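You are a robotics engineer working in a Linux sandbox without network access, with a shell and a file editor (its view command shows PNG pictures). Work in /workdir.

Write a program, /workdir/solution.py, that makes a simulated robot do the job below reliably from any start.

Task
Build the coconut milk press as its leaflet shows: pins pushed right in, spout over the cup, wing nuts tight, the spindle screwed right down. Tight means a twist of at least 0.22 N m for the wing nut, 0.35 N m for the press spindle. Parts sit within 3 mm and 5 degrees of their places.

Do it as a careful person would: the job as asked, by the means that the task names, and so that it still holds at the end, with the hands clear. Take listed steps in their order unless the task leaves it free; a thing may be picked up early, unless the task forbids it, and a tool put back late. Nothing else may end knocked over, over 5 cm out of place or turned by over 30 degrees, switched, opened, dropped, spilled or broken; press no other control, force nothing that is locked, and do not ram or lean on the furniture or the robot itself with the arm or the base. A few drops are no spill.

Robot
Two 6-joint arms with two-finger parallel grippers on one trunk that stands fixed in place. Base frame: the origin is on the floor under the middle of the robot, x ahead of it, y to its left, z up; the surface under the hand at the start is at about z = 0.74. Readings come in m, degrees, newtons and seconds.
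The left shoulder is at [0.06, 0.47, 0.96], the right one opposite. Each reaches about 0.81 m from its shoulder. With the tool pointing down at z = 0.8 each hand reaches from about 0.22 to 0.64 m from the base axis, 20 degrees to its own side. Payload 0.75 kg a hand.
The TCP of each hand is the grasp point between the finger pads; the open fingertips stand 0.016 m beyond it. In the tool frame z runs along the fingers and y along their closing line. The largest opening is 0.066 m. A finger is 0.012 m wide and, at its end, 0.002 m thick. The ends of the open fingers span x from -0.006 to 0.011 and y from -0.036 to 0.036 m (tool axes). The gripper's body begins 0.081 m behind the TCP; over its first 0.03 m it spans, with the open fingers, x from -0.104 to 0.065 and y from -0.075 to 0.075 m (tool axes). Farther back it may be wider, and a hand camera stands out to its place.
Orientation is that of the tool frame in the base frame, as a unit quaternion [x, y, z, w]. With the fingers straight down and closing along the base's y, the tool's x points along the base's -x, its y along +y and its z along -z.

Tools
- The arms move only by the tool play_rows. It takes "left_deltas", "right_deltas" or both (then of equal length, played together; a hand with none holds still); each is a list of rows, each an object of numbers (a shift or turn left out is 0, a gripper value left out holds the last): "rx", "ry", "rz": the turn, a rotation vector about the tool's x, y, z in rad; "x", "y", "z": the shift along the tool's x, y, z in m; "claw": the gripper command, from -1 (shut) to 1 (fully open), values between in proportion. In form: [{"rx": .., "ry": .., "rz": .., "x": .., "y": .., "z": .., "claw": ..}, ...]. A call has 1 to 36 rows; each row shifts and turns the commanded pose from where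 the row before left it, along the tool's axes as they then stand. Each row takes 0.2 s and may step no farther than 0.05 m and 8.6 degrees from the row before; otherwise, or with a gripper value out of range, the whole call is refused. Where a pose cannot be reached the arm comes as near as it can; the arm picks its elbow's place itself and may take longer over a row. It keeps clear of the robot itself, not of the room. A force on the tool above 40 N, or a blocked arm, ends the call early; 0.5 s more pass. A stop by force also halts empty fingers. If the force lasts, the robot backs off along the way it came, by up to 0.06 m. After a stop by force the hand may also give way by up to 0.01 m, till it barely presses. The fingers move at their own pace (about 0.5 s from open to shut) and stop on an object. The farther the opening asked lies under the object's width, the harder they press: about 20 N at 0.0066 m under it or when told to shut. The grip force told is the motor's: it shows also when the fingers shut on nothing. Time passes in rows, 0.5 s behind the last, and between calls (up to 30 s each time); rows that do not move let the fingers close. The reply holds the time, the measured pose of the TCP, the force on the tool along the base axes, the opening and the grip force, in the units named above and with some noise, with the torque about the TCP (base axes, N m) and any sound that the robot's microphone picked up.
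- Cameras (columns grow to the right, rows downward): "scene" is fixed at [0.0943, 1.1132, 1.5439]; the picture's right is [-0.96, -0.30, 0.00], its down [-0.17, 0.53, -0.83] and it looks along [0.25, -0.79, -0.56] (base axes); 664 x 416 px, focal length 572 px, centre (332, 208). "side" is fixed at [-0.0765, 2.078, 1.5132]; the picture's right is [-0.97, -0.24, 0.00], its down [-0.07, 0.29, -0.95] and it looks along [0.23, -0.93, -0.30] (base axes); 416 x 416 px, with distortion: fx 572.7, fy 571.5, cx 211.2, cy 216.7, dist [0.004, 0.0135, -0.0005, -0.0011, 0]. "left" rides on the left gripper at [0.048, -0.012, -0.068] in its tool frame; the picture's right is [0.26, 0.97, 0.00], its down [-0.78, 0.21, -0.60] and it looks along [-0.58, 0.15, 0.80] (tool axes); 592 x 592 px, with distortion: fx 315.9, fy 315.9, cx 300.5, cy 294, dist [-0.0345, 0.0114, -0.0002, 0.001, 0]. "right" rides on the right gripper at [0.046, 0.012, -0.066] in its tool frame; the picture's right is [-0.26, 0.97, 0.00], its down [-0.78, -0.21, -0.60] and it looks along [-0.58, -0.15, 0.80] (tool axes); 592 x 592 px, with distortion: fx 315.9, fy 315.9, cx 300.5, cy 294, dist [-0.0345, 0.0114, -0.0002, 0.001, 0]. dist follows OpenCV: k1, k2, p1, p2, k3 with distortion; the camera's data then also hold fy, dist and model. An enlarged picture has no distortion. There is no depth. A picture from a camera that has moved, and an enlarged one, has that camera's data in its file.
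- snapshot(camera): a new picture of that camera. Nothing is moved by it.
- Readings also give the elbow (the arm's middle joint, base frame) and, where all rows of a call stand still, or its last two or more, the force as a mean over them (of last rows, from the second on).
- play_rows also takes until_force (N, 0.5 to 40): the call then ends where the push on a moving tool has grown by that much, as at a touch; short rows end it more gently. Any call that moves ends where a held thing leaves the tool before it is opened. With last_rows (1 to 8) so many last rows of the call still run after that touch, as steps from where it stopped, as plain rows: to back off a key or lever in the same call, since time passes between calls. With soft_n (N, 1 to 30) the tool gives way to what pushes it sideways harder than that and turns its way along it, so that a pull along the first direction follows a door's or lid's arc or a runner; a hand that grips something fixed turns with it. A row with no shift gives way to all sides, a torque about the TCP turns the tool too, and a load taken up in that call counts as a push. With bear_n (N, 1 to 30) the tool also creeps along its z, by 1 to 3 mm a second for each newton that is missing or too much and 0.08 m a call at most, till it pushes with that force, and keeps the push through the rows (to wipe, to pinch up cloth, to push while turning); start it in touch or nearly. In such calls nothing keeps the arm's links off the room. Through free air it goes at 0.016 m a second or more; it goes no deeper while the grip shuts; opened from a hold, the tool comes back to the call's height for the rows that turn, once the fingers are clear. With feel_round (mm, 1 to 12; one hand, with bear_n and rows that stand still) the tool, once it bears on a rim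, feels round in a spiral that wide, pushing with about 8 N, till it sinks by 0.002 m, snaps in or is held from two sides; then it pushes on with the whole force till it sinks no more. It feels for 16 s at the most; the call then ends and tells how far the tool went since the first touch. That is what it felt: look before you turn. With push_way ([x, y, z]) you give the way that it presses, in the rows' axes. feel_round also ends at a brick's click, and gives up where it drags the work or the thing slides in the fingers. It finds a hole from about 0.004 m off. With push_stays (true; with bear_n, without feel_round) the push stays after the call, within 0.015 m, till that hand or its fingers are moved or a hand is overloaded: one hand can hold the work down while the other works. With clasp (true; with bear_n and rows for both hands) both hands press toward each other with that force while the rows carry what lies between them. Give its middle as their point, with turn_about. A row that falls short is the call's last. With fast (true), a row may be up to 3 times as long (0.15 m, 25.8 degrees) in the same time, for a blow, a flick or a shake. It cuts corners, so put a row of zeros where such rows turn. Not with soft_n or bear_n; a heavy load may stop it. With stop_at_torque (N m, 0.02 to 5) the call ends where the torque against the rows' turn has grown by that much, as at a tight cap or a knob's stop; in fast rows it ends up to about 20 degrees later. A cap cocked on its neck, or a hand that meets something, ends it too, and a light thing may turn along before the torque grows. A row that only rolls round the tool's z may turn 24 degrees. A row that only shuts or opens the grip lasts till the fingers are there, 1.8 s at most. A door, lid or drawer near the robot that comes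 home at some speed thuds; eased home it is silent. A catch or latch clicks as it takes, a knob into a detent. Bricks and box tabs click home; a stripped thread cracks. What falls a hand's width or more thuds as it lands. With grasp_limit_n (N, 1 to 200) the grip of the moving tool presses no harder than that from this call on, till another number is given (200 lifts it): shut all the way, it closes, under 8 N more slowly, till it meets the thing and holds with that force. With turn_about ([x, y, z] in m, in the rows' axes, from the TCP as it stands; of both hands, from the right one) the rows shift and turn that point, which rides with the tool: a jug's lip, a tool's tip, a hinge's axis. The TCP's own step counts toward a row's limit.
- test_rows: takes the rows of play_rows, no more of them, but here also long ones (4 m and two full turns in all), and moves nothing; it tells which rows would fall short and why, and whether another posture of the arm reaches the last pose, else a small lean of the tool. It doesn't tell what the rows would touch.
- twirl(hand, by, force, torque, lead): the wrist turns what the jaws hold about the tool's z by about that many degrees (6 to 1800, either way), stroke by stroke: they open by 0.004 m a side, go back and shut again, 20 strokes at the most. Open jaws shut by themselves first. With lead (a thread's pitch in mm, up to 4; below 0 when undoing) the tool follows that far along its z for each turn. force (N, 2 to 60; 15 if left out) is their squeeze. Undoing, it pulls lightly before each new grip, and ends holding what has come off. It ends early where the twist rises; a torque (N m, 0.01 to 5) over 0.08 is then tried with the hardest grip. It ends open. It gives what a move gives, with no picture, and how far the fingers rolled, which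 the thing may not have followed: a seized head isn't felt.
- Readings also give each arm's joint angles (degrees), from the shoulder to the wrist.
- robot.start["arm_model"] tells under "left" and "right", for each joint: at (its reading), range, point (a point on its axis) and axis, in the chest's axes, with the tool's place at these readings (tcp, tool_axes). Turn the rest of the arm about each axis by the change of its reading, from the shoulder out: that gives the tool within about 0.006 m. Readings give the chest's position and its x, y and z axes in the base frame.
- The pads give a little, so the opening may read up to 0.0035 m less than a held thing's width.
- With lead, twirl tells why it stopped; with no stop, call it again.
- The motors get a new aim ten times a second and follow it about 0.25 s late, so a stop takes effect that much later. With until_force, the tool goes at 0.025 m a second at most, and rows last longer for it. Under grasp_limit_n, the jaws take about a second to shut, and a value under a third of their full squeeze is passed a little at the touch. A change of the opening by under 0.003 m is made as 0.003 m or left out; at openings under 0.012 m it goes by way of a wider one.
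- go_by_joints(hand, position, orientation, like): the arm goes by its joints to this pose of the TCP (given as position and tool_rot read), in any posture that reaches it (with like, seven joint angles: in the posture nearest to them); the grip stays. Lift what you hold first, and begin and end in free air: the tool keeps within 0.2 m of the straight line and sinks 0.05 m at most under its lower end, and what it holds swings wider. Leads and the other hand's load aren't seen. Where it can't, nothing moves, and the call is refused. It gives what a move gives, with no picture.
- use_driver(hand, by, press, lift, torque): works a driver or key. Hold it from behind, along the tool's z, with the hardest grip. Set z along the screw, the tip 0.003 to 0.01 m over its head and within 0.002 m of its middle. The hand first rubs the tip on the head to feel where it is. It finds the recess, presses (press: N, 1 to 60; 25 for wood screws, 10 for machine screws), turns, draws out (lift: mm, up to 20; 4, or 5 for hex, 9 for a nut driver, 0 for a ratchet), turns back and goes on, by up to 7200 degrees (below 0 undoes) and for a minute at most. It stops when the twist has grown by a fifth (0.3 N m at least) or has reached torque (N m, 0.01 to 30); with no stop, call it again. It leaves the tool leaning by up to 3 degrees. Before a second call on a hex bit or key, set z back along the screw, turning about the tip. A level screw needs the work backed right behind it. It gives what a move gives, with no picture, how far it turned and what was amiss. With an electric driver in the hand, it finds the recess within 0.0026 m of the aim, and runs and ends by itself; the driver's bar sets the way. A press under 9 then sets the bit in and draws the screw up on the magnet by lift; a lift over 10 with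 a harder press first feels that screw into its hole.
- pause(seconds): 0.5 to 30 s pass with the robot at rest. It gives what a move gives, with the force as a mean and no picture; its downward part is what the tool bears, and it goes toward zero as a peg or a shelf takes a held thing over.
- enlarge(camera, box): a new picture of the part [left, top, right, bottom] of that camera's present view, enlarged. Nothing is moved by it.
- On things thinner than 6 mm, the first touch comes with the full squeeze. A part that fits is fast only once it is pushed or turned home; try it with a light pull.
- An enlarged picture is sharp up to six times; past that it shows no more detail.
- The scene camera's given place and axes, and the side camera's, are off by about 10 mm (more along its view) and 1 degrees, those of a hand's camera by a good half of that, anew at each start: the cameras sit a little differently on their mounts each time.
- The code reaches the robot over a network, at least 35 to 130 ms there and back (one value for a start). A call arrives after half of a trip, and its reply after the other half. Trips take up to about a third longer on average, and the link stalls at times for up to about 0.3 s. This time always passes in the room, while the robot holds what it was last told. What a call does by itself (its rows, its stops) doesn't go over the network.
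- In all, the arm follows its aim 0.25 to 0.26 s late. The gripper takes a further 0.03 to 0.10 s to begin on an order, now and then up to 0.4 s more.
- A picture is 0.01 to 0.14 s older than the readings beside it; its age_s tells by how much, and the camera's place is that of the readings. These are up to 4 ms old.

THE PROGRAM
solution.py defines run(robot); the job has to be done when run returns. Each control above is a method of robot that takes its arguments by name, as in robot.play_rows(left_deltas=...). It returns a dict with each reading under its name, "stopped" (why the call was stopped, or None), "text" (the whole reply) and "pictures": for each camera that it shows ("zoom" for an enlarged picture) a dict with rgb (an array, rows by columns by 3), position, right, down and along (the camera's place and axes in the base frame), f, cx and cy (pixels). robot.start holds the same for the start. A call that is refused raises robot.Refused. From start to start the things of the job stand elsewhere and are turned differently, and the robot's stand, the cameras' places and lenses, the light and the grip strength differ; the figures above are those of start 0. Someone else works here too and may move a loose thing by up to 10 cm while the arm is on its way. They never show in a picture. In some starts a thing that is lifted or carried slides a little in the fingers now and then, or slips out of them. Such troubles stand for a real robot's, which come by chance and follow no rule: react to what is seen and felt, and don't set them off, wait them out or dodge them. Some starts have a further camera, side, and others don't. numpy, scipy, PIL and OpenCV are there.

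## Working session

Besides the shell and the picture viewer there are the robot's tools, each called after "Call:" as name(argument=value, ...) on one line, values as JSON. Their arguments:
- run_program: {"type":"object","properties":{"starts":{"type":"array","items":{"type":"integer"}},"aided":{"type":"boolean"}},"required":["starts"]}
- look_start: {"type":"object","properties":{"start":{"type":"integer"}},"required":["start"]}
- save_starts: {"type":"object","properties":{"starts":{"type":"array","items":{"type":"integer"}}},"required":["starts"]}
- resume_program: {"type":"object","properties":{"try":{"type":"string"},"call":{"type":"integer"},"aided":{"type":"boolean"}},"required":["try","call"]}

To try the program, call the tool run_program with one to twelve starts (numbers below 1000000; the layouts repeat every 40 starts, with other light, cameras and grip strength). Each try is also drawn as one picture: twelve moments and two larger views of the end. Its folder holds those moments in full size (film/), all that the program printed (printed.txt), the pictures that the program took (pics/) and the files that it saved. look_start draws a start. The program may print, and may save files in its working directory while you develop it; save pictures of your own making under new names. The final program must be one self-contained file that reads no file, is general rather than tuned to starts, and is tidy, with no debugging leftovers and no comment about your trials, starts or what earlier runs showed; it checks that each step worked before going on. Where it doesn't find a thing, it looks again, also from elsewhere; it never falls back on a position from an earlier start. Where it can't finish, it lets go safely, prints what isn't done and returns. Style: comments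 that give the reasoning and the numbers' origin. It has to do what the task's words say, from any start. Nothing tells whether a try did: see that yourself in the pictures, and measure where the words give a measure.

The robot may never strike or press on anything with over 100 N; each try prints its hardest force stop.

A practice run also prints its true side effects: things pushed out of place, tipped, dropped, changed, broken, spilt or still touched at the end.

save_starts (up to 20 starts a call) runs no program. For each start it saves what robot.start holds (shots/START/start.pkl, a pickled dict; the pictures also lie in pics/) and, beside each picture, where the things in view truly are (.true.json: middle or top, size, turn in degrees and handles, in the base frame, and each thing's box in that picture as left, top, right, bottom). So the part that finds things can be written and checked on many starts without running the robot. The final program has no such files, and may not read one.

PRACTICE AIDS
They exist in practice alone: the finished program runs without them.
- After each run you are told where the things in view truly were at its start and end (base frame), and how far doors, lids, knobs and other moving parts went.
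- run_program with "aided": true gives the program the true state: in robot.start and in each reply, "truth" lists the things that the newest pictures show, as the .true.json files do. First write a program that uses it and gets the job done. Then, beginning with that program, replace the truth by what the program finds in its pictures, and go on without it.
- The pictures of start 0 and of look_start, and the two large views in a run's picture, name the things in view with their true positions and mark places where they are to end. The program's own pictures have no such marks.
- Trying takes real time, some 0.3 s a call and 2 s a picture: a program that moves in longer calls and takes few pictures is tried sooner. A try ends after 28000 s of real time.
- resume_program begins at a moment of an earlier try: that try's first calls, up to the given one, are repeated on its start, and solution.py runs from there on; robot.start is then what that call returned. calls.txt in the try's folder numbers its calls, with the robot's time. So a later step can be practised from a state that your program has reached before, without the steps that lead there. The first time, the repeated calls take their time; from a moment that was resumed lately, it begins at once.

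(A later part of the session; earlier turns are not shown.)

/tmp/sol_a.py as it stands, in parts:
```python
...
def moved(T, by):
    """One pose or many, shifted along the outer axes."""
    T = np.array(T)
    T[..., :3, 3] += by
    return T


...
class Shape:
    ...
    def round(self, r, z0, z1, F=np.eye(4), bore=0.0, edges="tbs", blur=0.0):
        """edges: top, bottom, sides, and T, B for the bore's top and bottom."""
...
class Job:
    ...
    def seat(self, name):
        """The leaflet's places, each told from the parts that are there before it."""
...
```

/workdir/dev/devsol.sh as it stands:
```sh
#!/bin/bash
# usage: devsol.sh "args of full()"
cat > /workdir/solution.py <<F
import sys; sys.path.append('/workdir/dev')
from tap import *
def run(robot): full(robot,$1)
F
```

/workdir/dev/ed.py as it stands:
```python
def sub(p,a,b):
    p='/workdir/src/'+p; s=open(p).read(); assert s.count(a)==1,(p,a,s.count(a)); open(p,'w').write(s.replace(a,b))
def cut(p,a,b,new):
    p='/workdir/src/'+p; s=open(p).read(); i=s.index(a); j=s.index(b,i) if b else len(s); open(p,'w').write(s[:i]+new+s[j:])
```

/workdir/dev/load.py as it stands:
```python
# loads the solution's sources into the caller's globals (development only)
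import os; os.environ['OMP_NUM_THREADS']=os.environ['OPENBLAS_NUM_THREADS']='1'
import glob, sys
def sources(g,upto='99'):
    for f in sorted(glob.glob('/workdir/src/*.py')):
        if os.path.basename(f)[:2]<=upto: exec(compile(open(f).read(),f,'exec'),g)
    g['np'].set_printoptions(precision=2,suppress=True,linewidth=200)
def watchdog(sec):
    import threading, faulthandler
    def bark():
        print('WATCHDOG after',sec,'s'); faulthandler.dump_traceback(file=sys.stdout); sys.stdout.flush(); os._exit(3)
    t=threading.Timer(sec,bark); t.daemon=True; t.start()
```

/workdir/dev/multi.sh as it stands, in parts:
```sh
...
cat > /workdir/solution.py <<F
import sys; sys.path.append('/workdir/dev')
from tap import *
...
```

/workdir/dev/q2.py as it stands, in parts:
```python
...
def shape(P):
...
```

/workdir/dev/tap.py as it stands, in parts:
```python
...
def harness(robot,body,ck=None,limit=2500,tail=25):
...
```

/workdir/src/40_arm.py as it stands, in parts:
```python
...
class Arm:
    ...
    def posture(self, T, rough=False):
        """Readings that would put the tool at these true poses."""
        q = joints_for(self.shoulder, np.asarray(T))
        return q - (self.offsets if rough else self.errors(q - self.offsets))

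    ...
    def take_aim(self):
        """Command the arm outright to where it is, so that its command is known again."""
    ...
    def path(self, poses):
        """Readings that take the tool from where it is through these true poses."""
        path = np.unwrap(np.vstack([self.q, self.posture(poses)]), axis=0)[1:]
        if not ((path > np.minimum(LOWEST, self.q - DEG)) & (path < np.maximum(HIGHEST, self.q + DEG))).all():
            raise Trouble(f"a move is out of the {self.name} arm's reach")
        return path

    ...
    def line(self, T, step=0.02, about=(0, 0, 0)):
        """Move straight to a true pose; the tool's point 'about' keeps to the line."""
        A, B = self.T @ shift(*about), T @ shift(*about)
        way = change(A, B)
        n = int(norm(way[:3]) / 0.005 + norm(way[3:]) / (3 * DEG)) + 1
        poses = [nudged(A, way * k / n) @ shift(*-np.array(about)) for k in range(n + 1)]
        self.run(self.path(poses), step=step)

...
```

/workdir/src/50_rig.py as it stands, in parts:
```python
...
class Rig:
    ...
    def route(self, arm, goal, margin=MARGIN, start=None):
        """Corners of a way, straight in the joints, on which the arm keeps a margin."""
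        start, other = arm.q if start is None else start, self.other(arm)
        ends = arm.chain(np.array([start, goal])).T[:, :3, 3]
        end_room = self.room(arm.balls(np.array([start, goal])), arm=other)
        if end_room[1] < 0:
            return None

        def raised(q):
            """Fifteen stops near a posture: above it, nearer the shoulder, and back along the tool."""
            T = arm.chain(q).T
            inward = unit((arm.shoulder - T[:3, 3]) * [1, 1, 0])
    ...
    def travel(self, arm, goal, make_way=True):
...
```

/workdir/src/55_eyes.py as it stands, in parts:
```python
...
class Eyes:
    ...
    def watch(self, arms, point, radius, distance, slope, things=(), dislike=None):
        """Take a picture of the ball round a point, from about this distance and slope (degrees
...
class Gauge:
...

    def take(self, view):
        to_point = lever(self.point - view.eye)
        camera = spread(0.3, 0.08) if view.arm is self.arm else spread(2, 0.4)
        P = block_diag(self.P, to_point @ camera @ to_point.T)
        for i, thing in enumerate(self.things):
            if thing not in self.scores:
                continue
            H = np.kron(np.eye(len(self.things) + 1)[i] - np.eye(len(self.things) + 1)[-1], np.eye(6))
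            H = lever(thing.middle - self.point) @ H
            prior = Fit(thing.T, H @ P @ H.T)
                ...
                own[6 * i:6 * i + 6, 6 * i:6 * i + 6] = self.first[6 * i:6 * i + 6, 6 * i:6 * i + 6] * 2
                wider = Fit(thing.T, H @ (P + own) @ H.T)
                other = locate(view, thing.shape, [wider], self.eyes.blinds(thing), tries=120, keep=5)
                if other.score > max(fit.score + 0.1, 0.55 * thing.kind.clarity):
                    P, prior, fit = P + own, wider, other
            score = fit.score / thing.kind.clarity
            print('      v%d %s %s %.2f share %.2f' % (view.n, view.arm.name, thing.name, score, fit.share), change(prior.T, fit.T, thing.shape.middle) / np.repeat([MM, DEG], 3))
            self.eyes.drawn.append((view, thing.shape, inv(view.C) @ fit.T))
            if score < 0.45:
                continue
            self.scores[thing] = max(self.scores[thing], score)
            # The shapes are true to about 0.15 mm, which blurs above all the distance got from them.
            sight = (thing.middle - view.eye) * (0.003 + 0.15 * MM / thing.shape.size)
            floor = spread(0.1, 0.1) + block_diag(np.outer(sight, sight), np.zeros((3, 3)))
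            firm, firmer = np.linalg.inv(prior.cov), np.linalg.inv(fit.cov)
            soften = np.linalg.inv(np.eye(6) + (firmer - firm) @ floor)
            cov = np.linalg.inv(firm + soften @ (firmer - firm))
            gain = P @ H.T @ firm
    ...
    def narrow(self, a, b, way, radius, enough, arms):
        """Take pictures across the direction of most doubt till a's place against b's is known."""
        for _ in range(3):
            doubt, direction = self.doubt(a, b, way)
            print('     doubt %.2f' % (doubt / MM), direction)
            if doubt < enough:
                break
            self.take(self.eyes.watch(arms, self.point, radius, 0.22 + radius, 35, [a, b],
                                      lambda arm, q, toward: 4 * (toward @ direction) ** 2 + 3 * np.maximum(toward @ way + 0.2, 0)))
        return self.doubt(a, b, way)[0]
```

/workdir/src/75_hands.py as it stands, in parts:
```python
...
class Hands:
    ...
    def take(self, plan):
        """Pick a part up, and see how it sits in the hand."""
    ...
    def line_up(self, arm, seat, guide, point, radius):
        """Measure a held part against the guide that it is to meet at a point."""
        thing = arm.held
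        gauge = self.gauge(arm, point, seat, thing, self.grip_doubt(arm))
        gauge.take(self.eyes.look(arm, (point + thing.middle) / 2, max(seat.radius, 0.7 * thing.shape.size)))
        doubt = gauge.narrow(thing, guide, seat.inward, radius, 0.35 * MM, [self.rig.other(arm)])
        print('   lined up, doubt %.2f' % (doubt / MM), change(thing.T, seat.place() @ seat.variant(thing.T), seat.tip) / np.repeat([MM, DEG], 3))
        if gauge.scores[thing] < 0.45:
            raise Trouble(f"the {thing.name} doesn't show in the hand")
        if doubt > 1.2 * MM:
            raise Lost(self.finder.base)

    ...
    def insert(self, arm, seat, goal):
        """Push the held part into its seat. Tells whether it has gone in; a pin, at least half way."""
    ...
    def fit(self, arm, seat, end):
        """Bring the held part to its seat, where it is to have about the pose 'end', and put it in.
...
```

View /workdir/v/q2.png

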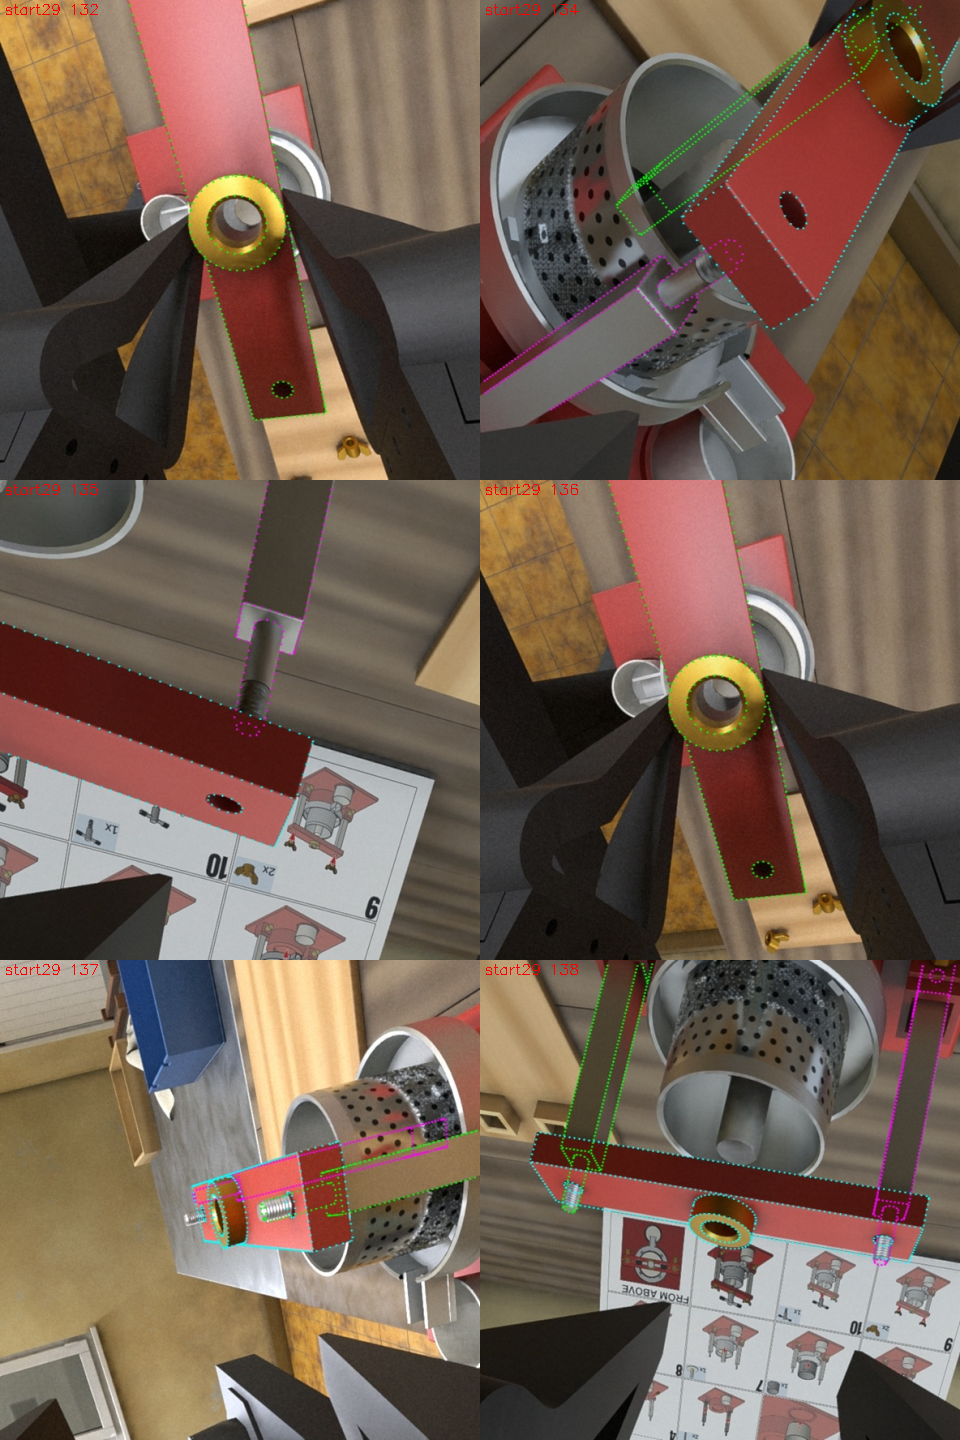

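```bash
cd /workdir/dev; export OMP_NUM_THREADS=1 OPENBLAS_NUM_THREADS=1; cat > /tmp/e4.py <<'E'
import sys; sys.path.insert(0,'/workdir/dev')
from ed import *
sub('55_eyes.py','''    def take(self, view):
''','''    def take(self, view, pair):
        """Take in a view that was aimed at a pair of things. Of the others, a sliver doesn't count."""
''')
sub('55_eyes.py','''            if score < 0.45:
''','''            if score < 0.45 or thing not in pair and fit.share < 0.2:
''')
sub('55_eyes.py','''            self.take(self.eyes.watch(arms, self.point, radius, 0.22 + radius, 35, [a, b],
                                      lambda arm, q, toward: 4 * (toward @ direction) ** 2 + 3 * np.maximum(toward @ way + 0.2, 0)))
''','''            view = self.eyes.watch(arms, self.point, radius, 0.22 + radius, 35, (a, b),
                                   lambda arm, q, toward: 4 * (toward @ direction) ** 2 + 3 * np.maximum(toward @ way + 0.2, 0))
            self.take(view, (a, b))
''')
sub('75_hands.py','max(seat.radius, 0.7 * thing.shape.size)))','max(seat.radius, 0.7 * thing.shape.size)), (thing, guide))')
E
python /tmp/e4.py; cat p2.py | head -30; timeout 500 python p2.py ts "[27]" 2>&1 | tail -20 | cut -c1-160
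```

```text
# planner dry run on worlds made from the truth
from tap import *
import mock, sys; sys.path.append('/workdir'); from tr import truth
RN={v:k for k,v in NAMES.items()}
def world(s):
    job=Job(mock.Mock(s)); rig=job.rig; TT=[t for t in truth(s) if t['name'] in RN]; rnd=np.random.default_rng(s)
    for t in sorted(TT,key=lambda t:KINDS[RN[t['name']]] in PARTS):
        k=KINDS[RN[t['name']]]; c=np.array(t['centre']); y=(t['yaw']+90)*DEG
        if k not in PARTS: T=lying(k,np.eye(4),y,[c[0],c[1],TABLE])
        elif k.stands or k is SPINDLE and t['tilt']<5: T=pose(rot(y*Z),c-rot(y*Z)@k.shape.middle)
        else:
            y0=t['yaw']*DEG; h=t['foot_top_z'][1]-t['foot_top_z'][0]
            if k is PIN: Rs=[rot(Z*(y0+j*np.pi))@ALONG_Y[:3,:3] for j in(0,1)]
            elif k is SPINDLE: Rs=[rot(Z*(y0+j*np.pi))@rot(Y*r*4.6*DEG)@rot(X*t['tilt']*DEG)@rot(Z*np.pi/2) for j in(0,1) for r in (1,-1)]
            else: Rs=[rot(Z*(y0+j*np.pi))@rot(X*t['tilt']*DEG) for j in(0,1)]
            Ts=[pose(R,c-R@k.shape.middle) for R in Rs]
            Ts=[moved(T,-Z*(carry(T,k.shape.corners)[:,2]-rig.top(carry(T,k.shape.corners),3*MM)).min()) for T in Ts]
            T=max(Ts,key=lambda T:min(rig.room(placed(T,k.balls),skip=[x for x in rig.things if x.kind is not FRAME_BOARD]),-.001)-abs(carry(T,k.shape.middle)[2]-c[2]))
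        rig.things.append(Thing(k,T))
    job.finder.base=b=job.finder.found(BASE)[0]
    if not job.finder.found(LEAFLET): rig.things.append(Thing(LEAFLET,shift(.82,0.02,TABLE)))
    for a in rig.arms: a.q=rig.rest(a); a.adrift=False
    return job
def tow(job,out):
    tower=Tower(job.rig,job.hands,job.planner); planner=job.planner; base=job.finder.base
    st=lambda: '(%.0f %.0f %+.0f)'%(*base.T[:2,3]/MM,heading(base.T[:3,0])/DEG); out.append(st())
    for _ in range(8):
        arm,bite,poses,near=tower.choose()
        if not arm: break
        if near:
27 (503 146 +0) clr:pin Lr (393 107 +10)=13.4 lpin:w>3.0 cro:d3>1.9 lnut:d3>1.2 rnut:d9>1.8 spi:d2>1.4 74s
```

```bash
cd /workdir; cat /tmp/stub_full.py; cat > solution.py <<'E'
import sys; sys.path.insert(0,'/workdir/dev')
from tap import *
def run(robot):
    def body(job,tap):
        rig=job.rig; L,R=rig.arms
        show=lambda a,m: print(m,a.adrift,np.round((a.aim-a.q)/DEG,1),np.round(a.T[:3,3],3),a.force)
        L.take_aim(); show(L,'aimed'); R.take_aim(); show(R,'aimed')
        T=L.T
        for name,way in (('body',np.array([-.2,0,-.2])),('other',np.array([.05,-.22,-.05]))):
            try: L.line(moved(T,way)); show(L,name+' ok')
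            except Trouble as t: print(name,repr(t)); show(L,name)
            L.line(T); show(L,'back')
        rig.travel(L,L.posture(moved(T,np.array([.05,-.2,-.05])))); show(L,'travel'); show(R,'R')
    harness(robot,body,limit=200)
E
```

```text
import sys; sys.path.append('/workdir/dev')
from tap import *
def run(robot): full(robot,)
```

Call:
run_program(starts=[0])

```text
start 0: the program ran to its end; ended at 11 s after 6 calls; force stops 0; side effects: none; picture: runs/039_start0/film.png
truly, at the start (base frame, m): press base middle [0.502, 0.072, 0.768], turned -97.0 degrees; white milk cup middle [0.441, 0.435, 0.767], turned -168.0 degrees; drip pan middle [0.419, 0.294, 0.763], turned 19.0 degrees; press basket middle [0.61, 0.42, 0.78], turned -53.0 degrees; press plunger middle [0.58, 0.264, 0.785], turned -107.0 degrees; press post middle [0.57, -0.13, 0.831], turned -90.0 degrees; locking pin middle [0.31, -0.06, 0.747], turned 154.0 degrees; press post middle [0.57, -0.19, 0.831], turned -90.0 degrees; locking pin middle [0.315, -0.219, 0.755], turned 138.0 degrees; press crosshead middle [0.48, -0.215, 0.761], turned -90.0 degrees; wing nut middle [0.287, -0.287, 0.748], turned 81.0 degrees; wing nut middle [0.358, -0.303, 0.756], turned 132.0 degrees; press spindle middle [0.461, -0.351, 0.755], turned 40.0 degrees; press frame board middle [0.47, -0.215, 0.765], turned -90.0 degrees; press basket board middle [0.473, 0.353, 0.744], turned -87.0 degrees
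truly, at the end (base frame, m): press base middle [0.502, 0.072, 0.768], turned -97.0 degrees; white milk cup middle [0.441, 0.435, 0.767], turned -168.0 degrees; drip pan middle [0.419, 0.294, 0.763], turned 19.0 degrees; press basket middle [0.61, 0.42, 0.78], turned -53.0 degrees; press plunger middle [0.58, 0.264, 0.785], turned -107.0 degrees; press post middle [0.57, -0.13, 0.831], turned -90.0 degrees; locking pin middle [0.31, -0.06, 0.747], turned 154.0 degrees; press post middle [0.57, -0.19, 0.831], turned -90.0 degrees; locking pin middle [0.315, -0.219, 0.755], turned 138.0 degrees; press crosshead middle [0.48, -0.215, 0.761], turned -90.0 degrees; wing nut middle [0.287, -0.287, 0.748], turned 81.0 degrees; wing nut middle [0.358, -0.303, 0.756], turned 132.0 degrees; press spindle middle [0.461, -0.351, 0.755], turned 40.0 degrees; press frame board middle [0.47, -0.215, 0.765], turned -90.0 degrees; press basket board middle [0.473, 0.353, 0.744], turned -87.0 degrees
other Trouble("a move is out of the left arm's reach")
other False [ 0.2 -0.4 -1.2  0.2 -0.  -0. ] [0.33 0.12 1.04] [-5.7  6.  -2.9]
back False [ 0.1 -0.5 -1.   0.2 -0.1 -0.2] [0.33 0.12 1.04] [-5.4  5.2 -4.2]
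Traceback (most recent call last):
  File "/workdir/src/50_rig.py", line 131, in travel
    self.cross_over(arm, goal, make_way)
    ~~~~~~~~~~~~~~~^^^^^^^^^^^^^^^^^^^^^
  File "/workdir/src/50_rig.py", line 140, in cross_over
    corners, step, first, last = self.route(arm, goal, margin), 0.035, [], []
                                 ~~~~~~~~~~^^^^^^^^^^^^^^^^^^^
  File "/workdir/src/50_rig.py", line 119, in route
    if all(map(free, way, way[1:])):
       ~~~^^^^^^^^^^^^^^^^^^^^^^^^^
  File "/workdir/src/50_rig.py", line 112, in free
    path = np.linspace(stops[i], stops[j], int(length(i, j) / 0.025) + 2)
                                           ~~~^^^^^^^^^^^^^^^^^^^^^^
ValueError: cannot convert float NaN to integer
Traceback (most recent call last):
  File "/workdir/dev/tap.py", line 71, in harness
    try: pickle.dump(tap.data,open('data.pkl','wb')); save(job,tap,'end')
                                                      ~~~~^^^^^^^^^^^^^^^
  File "/workdir/dev/tap.py", line 50, in save
    sightings=[(rig.arms.index(s[0]),*s[1:]) for s in job.eyes.sightings],spell=job.eyes.spell,doubt=job.eyes.doubt,extra=getattr(job,'extra',None),done=job.done)
                                                                                                     ^^^^^^^^^^^^^^
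AttributeError: 'Eyes' object has no attribute 'doubt'
```

```bash
cd /workdir; head -8 runs/039_start0/log.txt; cat runs/039_start0/calls.txt
```

```text
aimed False [ 0.  -1.1 -0.6  0.   0.1  0. ] [0.33 0.12 1.04] [-0.2  0.1 -0.5]
aimed False [-0.  -1.1 -0.5 -0.  -0.3  0. ] [ 0.38 -0.17  0.99] [-2.6 -2.4 -2. ]
   SHORT 3 left h (row 16: the arm would meet the robot's body; short by 0.01 m and 0.0 degrees)
body HeldBack('the robot holds the left arm back')
body False [-0.2 -0.5 -0.2 -0.  -0.3 -0.1] [0.14 0.12 0.85] [-0.7  3.6  0.9]
back False [ 0.2 -0.4 -1.2  0.2 -0.  -0. ] [0.33 0.12 1.04] [-5.7  6.  -2.9]
other Trouble("a move is out of the left arm's reach")
other False [ 0.2 -0.4 -1.2  0.2 -0.  -0. ] [0.33 0.12 1.04] [-5.7  6.  -2.9]
1 0.8 s go_by_joints
2 1.6 s go_by_joints
3 5.4 s play_rows
4 6.2 s go_by_joints
5 9.8 s play_rows
6 10.6 s play_rows
```

```bash
cd /workdir/dev; python - <<'E'
from ed import *
sub('50_rig.py','''        start, other = arm.q if start is None else start, self.other(arm)
        ends =''','''        if not np.isfinite(goal).all():
            return None
        start, other = arm.q if start is None else start, self.other(arm)
        ends =''')
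E
./devsol.sh ""; cat ../solution.py; rm -rf /tmp/src_bak6; cp -r ../src /tmp/src_bak6; df -h /workdir | tail -1
```

```text
import sys; sys.path.append('/workdir/dev')
from tap import *
def run(robot): full(robot,)
/dev/vda        252G  7.4G   74G  10% /
```

Call:
run_program(starts=[32,33,34,35,36,37,38,39,65,70])

```text
start 32: the program ran to its end; ended at 583 s after 338 calls; force stops 0; side effects: none; picture: runs/040_start32/film.png
truly, at the start (base frame, m): press base middle [0.484, 0.116, 0.768], turned -90.0 degrees; white milk cup middle [0.496, 0.586, 0.759], turned 73.0 degrees; drip pan middle [0.368, 0.487, 0.763], turned 159.0 degrees; press basket middle [0.334, 0.277, 0.777], turned 170.0 degrees; press plunger middle [0.606, 0.368, 0.785], turned 73.0 degrees; press post middle [0.582, -0.066, 0.831], turned -93.0 degrees; locking pin middle [0.313, -0.038, 0.747], turned -43.0 degrees; press post middle [0.579, -0.126, 0.831], turned -93.0 degrees; locking pin middle [0.313, -0.107, 0.749], turned -48.0 degrees; press crosshead middle [0.488, -0.146, 0.761], turned -93.0 degrees; wing nut middle [0.29, -0.246, 0.748], turned -85.0 degrees; wing nut middle [0.406, -0.282, 0.748], turned -40.0 degrees; press spindle middle [0.573, -0.268, 0.76], turned -82.0 degrees; press frame board middle [0.478, -0.146, 0.765], turned -93.0 degrees; press basket board middle [0.47, 0.425, 0.744], turned -90.0 degrees; press leaflet middle [0.788, 0.104, 0.873], turned -89.0 degrees
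truly, at the end (base frame, m): press base middle [0.359, 0.098, 0.768], turned -88.0 degrees; white milk cup middle [0.298, 0.095, 0.771], turned -151.0 degrees; drip pan middle [0.368, 0.487, 0.763], turned 159.0 degrees; press basket middle [0.334, 0.277, 0.777], turned 170.0 degrees; press plunger middle [0.606, 0.368, 0.785], turned 73.0 degrees; press post middle [0.393, 0.019, 0.835], turned -88.0 degrees; locking pin middle [0.354, -0.084, 0.755], turned 175.0 degrees; press post middle [0.389, 0.179, 0.835], turned -88.0 degrees; locking pin middle [0.377, 0.179, 0.768], turned -89.0 degrees; press crosshead middle [0.488, -0.146, 0.761], turned -93.0 degrees; wing nut middle [0.29, -0.246, 0.748], turned -85.0 degrees; wing nut middle [0.406, -0.282, 0.748], turned -40.0 degrees; press spindle middle [0.573, -0.268, 0.76], turned -82.0 degrees; press basket board middle [0.47, 0.425, 0.744], turned -90.0 degrees
Trouble: no camera can be brought to look there.
Trouble: no camera can be brought to look there.
Trouble: no camera can be brought to look there.
Trouble: no camera can be brought to look there.
Trouble: no camera can be brought to look there.
Trouble: no camera can be brought to look there.
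Trouble: no camera can be brought to look there.
Trouble: no camera can be brought to look there.
Trouble: no camera can be brought to look there.
Giving up: no camera can be brought to look there.
Not done: left pin, right pin, pan, basket, plunger, crosshead, left nut, right nut, spindle.
== cpu 107 s, mem 334 MB, robot 583.2 s, wall 738

start 33: the program ran to its end; ended at 1666 s after 912 calls; force stops 0; side effects: none; picture: runs/040_start33/film.png
truly, at the start (base frame, m): press base middle [0.475, 0.073, 0.768], turned -83.0 degrees; white milk cup middle [0.309, 0.506, 0.765], turned -167.0 degrees; drip pan middle [0.444, 0.432, 0.763], turned -37.0 degrees; press basket middle [0.611, 0.481, 0.778], turned -94.0 degrees; press plunger middle [0.601, 0.347, 0.785], turned -154.0 degrees; press post middle [0.563, -0.131, 0.831], turned -92.0 degrees; locking pin middle [0.367, -0.1, 0.755], turned -47.0 degrees; press post middle [0.56, -0.191, 0.831], turned -92.0 degrees; locking pin middle [0.391, -0.221, 0.755], turned -49.0 degrees; press crosshead middle [0.469, -0.212, 0.761], turned -92.0 degrees; wing nut middle [0.319, -0.348, 0.751], turned 174.0 degrees; wing nut middle [0.431, -0.389, 0.748], turned 133.0 degrees; press spindle middle [0.557, -0.242, 0.76], turned 66.0 degrees; press basket board middle [0.457, 0.381, 0.744], turned -95.0 degrees; press frame board middle [0.459, -0.212, 0.765], turned -92.0 degrees
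truly, at the end (base frame, m): press base middle [0.354, 0.038, 0.768], turned -94.0 degrees; white milk cup middle [0.293, 0.042, 0.771], turned -176.0 degrees; drip pan middle [0.374, 0.036, 0.803], turned -94.0 degrees; press basket middle [0.387, 0.034, 0.832], turned -174.0 degrees; press plunger middle [0.388, 0.033, 0.837], turned 156.0 degrees; press post middle [0.38, -0.044, 0.835], turned -96.0 degrees; locking pin middle [0.369, -0.043, 0.768], turned -95.0 degrees; press post middle [0.393, 0.115, 0.835], turned -96.0 degrees; locking pin middle [0.381, 0.116, 0.768], turned -96.0 degrees; press crosshead middle [0.387, 0.035, 0.903], turned 86.0 degrees; wing nut middle [0.393, 0.115, 0.917], turned -21.0 degrees; wing nut middle [0.38, -0.044, 0.917], turned -156.0 degrees; press spindle middle [0.387, 0.035, 0.919], turned -139.0 degrees; press basket board middle [0.457, 0.381, 0.744], turned -95.0 degrees
Trouble: the base isn't where it was seen.
The press is built.
== cpu 180 s, mem 444 MB, robot 1666.0 s, wall 2497

start 34: the program ran to its end; ended at 1697 s after 871 calls; force stops 0; side effects: none; picture: runs/040_start34/film.png
truly, at the start (base frame, m): press base middle [0.508, 0.022, 0.768], turned -92.0 degrees; white milk cup middle [0.281, 0.42, 0.765], turned -24.0 degrees; drip pan middle [0.368, 0.299, 0.763], turned 87.0 degrees; press basket middle [0.587, 0.323, 0.78], turned -121.0 degrees; press plunger middle [0.568, 0.202, 0.783], turned 175.0 degrees; press post middle [0.56, -0.173, 0.831], turned -84.0 degrees; locking pin middle [0.384, -0.163, 0.755], turned 66.0 degrees; press post middle [0.567, -0.233, 0.831], turned -84.0 degrees; locking pin middle [0.41, -0.235, 0.755], turned -123.0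 degrees; press crosshead middle [0.48, -0.267, 0.761], turned -84.0 degrees; wing nut middle [0.319, -0.328, 0.754], turned -24.0 degrees; wing nut middle [0.442, -0.405, 0.749], turned 140.0 degrees; press spindle middle [0.649, -0.333, 0.752], turned -8.0 degrees; press frame board middle [0.47, -0.268, 0.765], turned -84.0 degrees; press basket board middle [0.444, 0.336, 0.744], turned -89.0 degrees; stirrer pan middle [0.68, -0.565, 0.776], turned -90.0 degrees
truly, at the end (base frame, m): press base middle [0.364, 0.035, 0.768], turned -88.0 degrees; white milk cup middle [0.301, 0.033, 0.771], turned -6.0 degrees; drip pan middle [0.383, 0.036, 0.803], turned -90.0 degrees; press basket middle [0.396, 0.035, 0.832], turned -165.0 degrees; press plunger middle [0.397, 0.035, 0.837], turned -168.0 degrees; press post middle [0.399, -0.044, 0.835], turned -90.0 degrees; locking pin middle [0.382, 0.116, 0.768], turned -90.0 degrees; press post middle [0.394, 0.117, 0.835], turned -90.0 degrees; locking pin middle [0.387, -0.044, 0.768], turned -90.0 degrees; press crosshead middle [0.397, 0.037, 0.903], turned 92.0 degrees; wing nut middle [0.399, -0.044, 0.917], turned -170.0 degrees; wing nut middle [0.394, 0.117, 0.917], turned 164.0 degrees; press spindle middle [0.397, 0.037, 0.919], turned 123.0 degrees; press basket board middle [0.444, 0.336, 0.744], turned -89.0 degrees; press frame board middle [0.47, -0.268, 0.765], turned -84.0 degrees
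Trouble: the wing nut isn't where it was seen.
The press is built.
== cpu 153 s, mem 331 MB, robot 1696.9 s, wall 2568

start 35: the program ran to its end; ended at 1456 s after 777 calls; force stops 0; side effects: none; picture: runs/040_start35/film.png
truly, at the start (base frame, m): press base middle [0.408, -0.005, 0.768], turned -92.0 degrees; white milk cup middle [0.356, 0.347, 0.767], turned -3.0 degrees; drip pan middle [0.33, 0.211, 0.763], turned -146.0 degrees; press basket middle [0.591, 0.365, 0.778], turned 63.0 degrees; press plunger middle [0.568, 0.176, 0.785], turned 124.0 degrees; press post middle [0.542, -0.211, 0.831], turned -93.0 degrees; locking pin middle [0.286, -0.215, 0.75], turned -61.0 degrees; press post middle [0.539, -0.271, 0.831], turned -93.0 degrees; locking pin middle [0.368, -0.277, 0.755], turned -82.0 degrees; press crosshead middle [0.448, -0.292, 0.761], turned -93.0 degrees; wing nut middle [0.338, -0.373, 0.756], turned 14.0 degrees; wing nut middle [0.39, -0.478, 0.748], turned -120.0 degrees; press spindle middle [0.616, -0.342, 0.752], turned -165.0 degrees; press frame board middle [0.438, -0.291, 0.765], turned -93.0 degrees; press basket board middle [0.42, 0.275, 0.744], turned -90.0 degrees
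truly, at the end (base frame, m): press base middle [0.355, -0.036, 0.768], turned -92.0 degrees; white milk cup middle [0.294, -0.035, 0.771], turned 162.0 degrees; drip pan middle [0.374, -0.036, 0.803], turned -92.0 degrees; press basket middle [0.387, -0.036, 0.832], turned 15.0 degrees; press plunger middle [0.387, -0.036, 0.837], turned 106.0 degrees; press post middle [0.385, -0.118, 0.835], turned -94.0 degrees; locking pin middle [0.379, 0.043, 0.768], turned -94.0 degrees; press post middle [0.39, 0.043, 0.835], turned -94.0 degrees; locking pin middle [0.373, -0.117, 0.768], turned -92.0 degrees; press crosshead middle [0.388, -0.037, 0.903], turned 88.0 degrees; wing nut middle [0.39, 0.043, 0.917], turned 160.0 degrees; wing nut middle [0.385, -0.118, 0.917], turned -153.0 degrees; press spindle middle [0.388, -0.037, 0.919], turned -122.0 degrees; press frame board middle [0.44, -0.29, 0.765], turned -93.0 degrees; press basket board middle [0.42, 0.275, 0.744], turned -90.0 degrees
Trouble: no camera can be brought to look there.
The press is built.
== cpu 137 s, mem 356 MB, robot 1455.8 s, wall 2200

start 36: the program ran to its end; ended at 912 s after 519 calls; force stops 0; side effects: none; picture: runs/040_start36/film.png
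truly, at the start (base frame, m): press base middle [0.493, 0.015, 0.768], turned -90.0 degrees; white milk cup middle [0.382, 0.398, 0.767], turned -88.0 degrees; drip pan middle [0.346, 0.257, 0.763], turned 156.0 degrees; press basket middle [0.531, 0.453, 0.78], turned 125.0 degrees; press plunger middle [0.569, 0.313, 0.785], turned 32.0 degrees; press post middle [0.59, -0.179, 0.831], turned -90.0 degrees; locking pin middle [0.332, -0.198, 0.747], turned 0.0 degrees; press post middle [0.59, -0.239, 0.831], turned -90.0 degrees; locking pin middle [0.395, -0.239, 0.755], turned -90.0 degrees; press crosshead middle [0.5, -0.264, 0.761], turned -90.0 degrees; wing nut middle [0.368, -0.356, 0.756], turned 90.0 degrees; wing nut middle [0.434, -0.433, 0.748], turned -105.0 degrees; press spindle middle [0.58, -0.36, 0.76], turned -73.0 degrees; press frame board middle [0.49, -0.264, 0.765], turned -90.0 degrees; press basket board middle [0.445, 0.333, 0.744], turned -92.0 degrees; stirrer pan middle [0.68, -0.565, 0.776], turned -90.0 degrees
truly, at the end (base frame, m): press base middle [0.381, 0.027, 0.768], turned -73.0 degrees; white milk cup middle [0.323, 0.01, 0.771], turned 92.0 degrees; drip pan middle [0.347, 0.267, 0.763], turned 172.0 degrees; press basket middle [0.531, 0.453, 0.78], turned 125.0 degrees; press plunger middle [0.569, 0.313, 0.785], turned 32.0 degrees; press post middle [0.435, -0.041, 0.835], turned -73.0 degrees; locking pin middle [0.42, -0.044, 0.768], turned -77.0 degrees; press post middle [0.389, 0.113, 0.835], turned -73.0 degrees; locking pin middle [0.378, 0.109, 0.768], turned -74.0 degrees; press crosshead middle [0.5, -0.264, 0.761], turned -90.0 degrees; wing nut middle [0.368, -0.356, 0.756], turned 90.0 degrees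; wing nut middle [0.434, -0.433, 0.748], turned -105.0 degrees; press spindle middle [0.579, -0.359, 0.76], turned -73.0 degrees; press basket board middle [0.445, 0.333, 0.744], turned -92.0 degrees; press frame board middle [0.49, -0.264, 0.765], turned -90.0 degrees
Trouble: the pin doesn't sit right.
Trouble: the pin doesn't sit right.
Trouble: the pin isn't where it was seen.
Trouble: the pin isn't where it was seen.
Trouble: the pin isn't where it was seen.
Trouble: the pin isn't where it was seen.
Trouble: the pin isn't where it was seen.
Trouble: the pin isn't where it was seen.
Trouble: the pin isn't where it was seen.
Giving up: the pin isn't where it was seen.
Not done: right pin, pan, basket, plunger, crosshead, left nut, right nut, spindle.
== cpu 160 s, mem 284 MB, robot 911.7 s, wall 1249

start 37: the program ran to its end; ended at 1688 s after 882 calls; force stops 0; side effects: none; picture: runs/040_start37/film.png
truly, at the start (base frame, m): press base middle [0.477, 0.023, 0.768], turned -90.0 degrees; white milk cup middle [0.671, 0.312, 0.759], turned -21.0 degrees; drip pan middle [0.385, 0.237, 0.763], turned 21.0 degrees; press basket middle [0.595, 0.442, 0.779], turned -69.0 degrees; press plunger middle [0.337, 0.441, 0.785], turned 179.0 degrees; press post middle [0.579, -0.163, 0.831], turned -86.0 degrees; locking pin middle [0.412, -0.114, 0.747], turned 65.0 degrees; press post middle [0.583, -0.222, 0.831], turned -86.0 degrees; locking pin middle [0.389, -0.237, 0.755], turned -86.0 degrees; press crosshead middle [0.495, -0.254, 0.761], turned -86.0 degrees; wing nut middle [0.349, -0.327, 0.756], turned 112.0 degrees; wing nut middle [0.485, -0.378, 0.756], turned 20.0 degrees; press spindle middle [0.658, -0.322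, 0.752], turned -5.0 degrees; press basket board middle [0.47, 0.325, 0.744], turned -90.0 degrees; press frame board middle [0.485, -0.255, 0.765], turned -86.0 degrees; press leaflet middle [0.777, 0.017, 0.873], turned -94.0 degrees
truly, at the end (base frame, m): press base middle [0.362, 0.033, 0.768], turned -90.0 degrees; white milk cup middle [0.3, 0.034, 0.771], turned 159.0 degrees; drip pan middle [0.382, 0.034, 0.803], turned -90.0 degrees; press basket middle [0.395, 0.034, 0.832], turned -150.0 degrees; press plunger middle [0.395, 0.034, 0.837], turned -8.0 degrees; press post middle [0.394, -0.047, 0.835], turned -92.0 degrees; locking pin middle [0.383, 0.113, 0.768], turned -92.0 degrees; press post middle [0.394, 0.113, 0.835], turned -91.0 degrees; locking pin middle [0.383, -0.046, 0.768], turned -90.0 degrees; press crosshead middle [0.394, 0.033, 0.903], turned 90.0 degrees; wing nut middle [0.394, 0.113, 0.917], turned 162.0 degrees; wing nut middle [0.394, -0.047, 0.917], turned -163.0 degrees; press spindle middle [0.394, 0.033, 0.919], turned 122.0 degrees; press basket board middle [0.47, 0.325, 0.744], turned -90.0 degrees; press frame board middle [0.485, -0.253, 0.765], turned -86.0 degrees
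truly, parts that move: green gift box left inner wall turns from 90 (shut) to 0 (open) degrees: 0 at the start, 0 to 0 on the way, 0 at the end
Trouble: the base isn't where it was seen.
Trouble: the pan isn't where it was seen.
Trouble: a move is out of the right arm's reach.
The press is built.
== cpu 161 s, mem 362 MB, robot 1687.9 s, wall 2485

start 38: the program ran to its end; ended at 2757 s after 1734 calls; force stops 2, the hardest at 41 N; side effects: none; picture: runs/040_start38/film.png
truly, at the start (base frame, m): press base middle [0.54, 0.073, 0.768], turned -86.0 degrees; white milk cup middle [0.385, 0.493, 0.767], turned -92.0 degrees; drip pan middle [0.405, 0.296, 0.763], turned 119.0 degrees; press basket middle [0.619, 0.45, 0.78], turned -19.0 degrees; press plunger middle [0.569, 0.314, 0.785], turned -76.0 degrees; press post middle [0.61, -0.125, 0.831], turned -88.0 degrees; locking pin middle [0.434, -0.082, 0.755], turned -6.0 degrees; press post middle [0.612, -0.185, 0.831], turned -88.0 degrees; locking pin middle [0.394, -0.231, 0.755], turned 158.0 degrees; press crosshead middle [0.523, -0.212, 0.761], turned -88.0 degrees; wing nut middle [0.351, -0.299, 0.749], turned 63.0 degrees; wing nut middle [0.465, -0.264, 0.756], turned -16.0 degrees; press spindle middle [0.649, -0.32, 0.76], turned -151.0 degrees; press basket board middle [0.506, 0.362, 0.744], turned -99.0 degrees; press frame board middle [0.513, -0.213, 0.765], turned -88.0 degrees
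truly, at the end (base frame, m): press base middle [0.384, 0.041, 0.768], turned -96.0 degrees; white milk cup middle [0.323, 0.046, 0.771], turned -157.0 degrees; drip pan middle [0.404, 0.039, 0.803], turned -96.0 degrees; press basket middle [0.418, 0.037, 0.832], turned -115.0 degrees; press plunger middle [0.419, 0.037, 0.837], turned -112.0 degrees; press post middle [0.408, -0.042, 0.835], turned -97.0 degrees; locking pin middle [0.397, -0.041, 0.768], turned -97.0 degrees; press post middle [0.424, 0.118, 0.835], turned -97.0 degrees; locking pin middle [0.413, 0.119, 0.768], turned -98.0 degrees; press crosshead middle [0.416, 0.038, 0.903], turned -95.0 degrees; wing nut middle [0.408, -0.042, 0.917], turned -157.0 degrees; wing nut middle [0.423, 0.118, 0.917], turned 158.0 degrees; press spindle middle [0.422, -0.141, 0.76], turned 28.0 degrees; press basket board middle [0.506, 0.362, 0.744], turned -99.0 degrees
Trouble: the base isn't where it was seen.
Trouble: the pin doesn't sit right.
Trouble: the pan lies otherwise than it seemed.
Trouble: the fingers shut to 7 mm on the wing nut.
Trouble: the wing nut lies otherwise than it seemed.
Trouble: the spindle doesn't come to lie within reach.
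Trouble: the right arm stopped: stopped in row 4 (right hand): the held thing left the tool; the commanded pose is now the measured one.
Trouble: the spindle doesn't come to lie within reach.
Trouble: the spindle doesn't come to lie within reach.
Trouble: the spindle doesn't come to lie within reach.
Trouble: the right arm stopped: stopped in row 4 (right hand): the held thing left the tool; the commanded pose is now the measured one.
Trouble: the spindle doesn't come to lie within reach.
Trouble: the spindle doesn't come to lie within reach.
Trouble: the spindle doesn't come to lie within reach.
Giving up: the spindle doesn't come to lie within reach.
Not done: spindle.
== cpu 435 s, mem 356 MB, robot 2756.6 s, wall 3530

start 39: the program ran to its end; ended at 986 s after 637 calls; force stops 0; side effects: none; picture: runs/040_start39/film.png
truly, at the start (base frame, m): press base middle [0.505, 0.032, 0.768], turned -120.0 degrees; white milk cup middle [0.325, 0.43, 0.767], turned -156.0 degrees; drip pan middle [0.385, 0.278, 0.763], turned -94.0 degrees; press basket middle [0.605, 0.417, 0.778], turned 84.0 degrees; press plunger middle [0.602, 0.248, 0.784], turned -21.0 degrees; press post middle [0.567, -0.218, 0.831], turned -102.0 degrees; locking pin middle [0.336, -0.137, 0.755], turned -168.0 degrees; press post middle [0.554, -0.276, 0.831], turned -102.0 degrees; locking pin middle [0.364, -0.234, 0.755], turned -102.0 degrees; press crosshead middle [0.461, -0.281, 0.761], turned -102.0 degrees; wing nut middle [0.287, -0.375, 0.75], turned 168.0 degrees; wing nut middle [0.372, -0.321, 0.756], turned 42.0 degrees; press spindle middle [0.592, -0.338, 0.76], turned 86.0 degrees; press frame board middle [0.451, -0.279, 0.765], turned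 -102.0 degrees; press basket board middle [0.446, 0.324, 0.744], turned -94.0 degrees
truly, at the end (base frame, m): press base middle [0.352, 0.033, 0.768], turned -93.0 degrees; white milk cup middle [0.29, 0.035, 0.771], turned 35.0 degrees; drip pan middle [0.372, 0.032, 0.803], turned -94.0 degrees; press basket middle [0.385, 0.03, 0.832], turned 31.0 degrees; press plunger middle [0.385, 0.03, 0.837], turned -25.0 degrees; press post middle [0.381, -0.049, 0.835], turned -93.0 degrees; locking pin middle [0.377, 0.112, 0.768], turned -95.0 degrees; press post middle [0.388, 0.111, 0.835], turned -95.0 degrees; locking pin middle [0.369, -0.048, 0.768], turned -93.0 degrees; press crosshead middle [0.384, 0.031, 0.903], turned 87.0 degrees; wing nut middle [0.287, -0.374, 0.75], turned 168.0 degrees; wing nut middle [0.388, 0.111, 0.925], turned 121.0 degrees; press spindle middle [0.592, -0.338, 0.76], turned 86.0 degrees; press basket board middle [0.446, 0.325, 0.744], turned -94.0 degrees; press frame board middle [0.452, -0.279, 0.765], turned -103.0 degrees
Trouble: the base isn't where it was seen.
Trouble: the pan lies otherwise than it seemed.
Trouble: the robot holds the right arm back.
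Trouble: the robot holds the right arm back.
Trouble: the robot holds the right arm back.
Trouble: the robot holds the right arm back.
Trouble: the robot holds the right arm back.
Trouble: the robot holds the right arm back.
Trouble: the robot holds the right arm back.
Trouble: the robot holds the right arm back.
Trouble: the robot holds the right arm back.
Giving up: the robot holds the right arm back.
Not done: left nut, right nut, spindle.
== cpu 133 s, mem 394 MB, robot 985.9 s, wall 1385

start 65: the program ran to its end; ended at 905 s after 532 calls; force stops 0; side effects: none; picture: runs/040_start65/film.png
truly, at the start (base frame, m): press base middle [0.458, 0.019, 0.768], turned -113.0 degrees; white milk cup middle [0.448, 0.457, 0.765], turned 80.0 degrees; drip pan middle [0.401, 0.276, 0.763], turned -98.0 degrees; press basket middle [0.566, 0.448, 0.778], turned 101.0 degrees; press plunger middle [0.551, 0.288, 0.785], turned 71.0 degrees; press post middle [0.57, -0.18, 0.831], turned -90.0 degrees; locking pin middle [0.343, -0.163, 0.755], turned 36.0 degrees; press post middle [0.57, -0.24, 0.831], turned -90.0 degrees; locking pin middle [0.319, -0.274, 0.755], turned 23.0 degrees; press crosshead middle [0.48, -0.265, 0.761], turned -90.0 degrees; wing nut middle [0.306, -0.417, 0.748], turned 28.0 degrees; wing nut middle [0.376, -0.437, 0.748], turned 134.0 degrees; press spindle middle [0.594, -0.381, 0.76], turned 101.0 degrees; press frame board middle [0.47, -0.265, 0.765], turned -90.0 degrees; press basket board middle [0.466, 0.316, 0.744], turned -98.0 degrees
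truly, at the end (base frame, m): press base middle [0.363, 0.045, 0.768], turned -100.0 degrees; white milk cup middle [0.301, 0.056, 0.771], turned 146.0 degrees; drip pan middle [0.587, 0.065, 0.755], turned -67.0 degrees; press basket middle [0.566, 0.449, 0.778], turned 101.0 degrees; press plunger middle [0.551, 0.288, 0.785], turned 71.0 degrees; press post middle [0.381, -0.039, 0.835], turned -100.0 degrees; locking pin middle [0.396, 0.12, 0.768], turned -100.0 degrees; press post middle [0.408, 0.119, 0.835], turned -100.0 degrees; locking pin middle [0.37, -0.037, 0.768], turned -99.0 degrees; press crosshead middle [0.48, -0.265, 0.761], turned -90.0 degrees; wing nut middle [0.306, -0.417, 0.748], turned 28.0 degrees; wing nut middle [0.376, -0.437, 0.748], turned 134.0 degrees; press spindle middle [0.594, -0.38, 0.76], turned 102.0 degrees; press basket board middle [0.466, 0.317, 0.744], turned -98.0 degrees; press frame board middle [0.47, -0.265, 0.765], turned -90.0 degrees
Trouble: the robot holds the right arm back.
Trouble: the pan lies otherwise than it seemed.
Trouble: the base isn't where it was seen.
Trouble: no camera can be brought to look there.
Trouble: the base isn't where it was seen.
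Trouble: no camera can be brought to look there.
Trouble: the pan doesn't show in the hand.
Trouble: the pan isn't where it was seen.
Trouble: the pan isn't where it was seen.
Trouble: the fingers don't get round the pan.
Giving up: the fingers don't get round the pan.
Not done: pan, basket, plunger, crosshead, left nut, right nut, spindle.
== cpu 158 s, mem 413 MB, robot 905.3 s, wall 1248

start 70: the program ran to its end; ended at 1673 s after 941 calls; force stops 0; side effects: none; picture: runs/040_start70/film.png
truly, at the start (base frame, m): press base middle [0.499, 0.015, 0.768], turned -91.0 degrees; white milk cup middle [0.59, 0.252, 0.767], turned 161.0 degrees; drip pan middle [0.36, 0.334, 0.763], turned 29.0 degrees; press basket middle [0.588, 0.401, 0.78], turned 99.0 degrees; press plunger middle [0.342, 0.141, 0.777], turned 1.0 degrees; press post middle [0.56, -0.168, 0.831], turned -89.0 degrees; locking pin middle [0.37, -0.1, 0.747], turned 99.0 degrees; press post middle [0.562, -0.228, 0.831], turned -89.0 degrees; locking pin middle [0.343, -0.258, 0.755], turned 1.0 degrees; press crosshead middle [0.472, -0.255, 0.761], turned -89.0 degrees; wing nut middle [0.354, -0.328, 0.759], turned -89.0 degrees; wing nut middle [0.392, -0.419, 0.748], turned 146.0 degrees; press spindle middle [0.627, -0.311, 0.752], turned 4.0 degrees; press frame board middle [0.462, -0.255, 0.765], turned -89.0 degrees; press basket board middle [0.464, 0.336, 0.744], turned -90.0 degrees
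truly, at the end (base frame, m): press base middle [0.36, 0.044, 0.768], turned -89.0 degrees; white milk cup middle [0.299, 0.043, 0.771], turned -16.0 degrees; drip pan middle [0.38, 0.044, 0.803], turned -89.0 degrees; press basket middle [0.393, 0.043, 0.832], turned 41.0 degrees; press plunger middle [0.393, 0.042, 0.837], turned -42.0 degrees; press post middle [0.394, -0.036, 0.835], turned -90.0 degrees; locking pin middle [0.379, 0.124, 0.768], turned 11.0 degrees; press post middle [0.39, 0.125, 0.835], turned -90.0 degrees; locking pin middle [0.383, -0.036, 0.768], turned -90.0 degrees; press crosshead middle [0.393, 0.045, 0.903], turned 91.0 degrees; wing nut middle [0.39, 0.125, 0.917], turned -16.0 degrees; wing nut middle [0.394, -0.036, 0.917], turned -166.0 degrees; press spindle middle [0.393, 0.045, 0.919], turned -149.0 degrees; press basket board middle [0.464, 0.336, 0.744], turned -90.0 degrees; press frame board middle [0.463, -0.255, 0.765], turned -89.0 degrees
Trouble: the pin doesn't sit right.
The press is built.
== cpu 146 s, mem 379 MB, robot 1673.3 s, wall 2500
```

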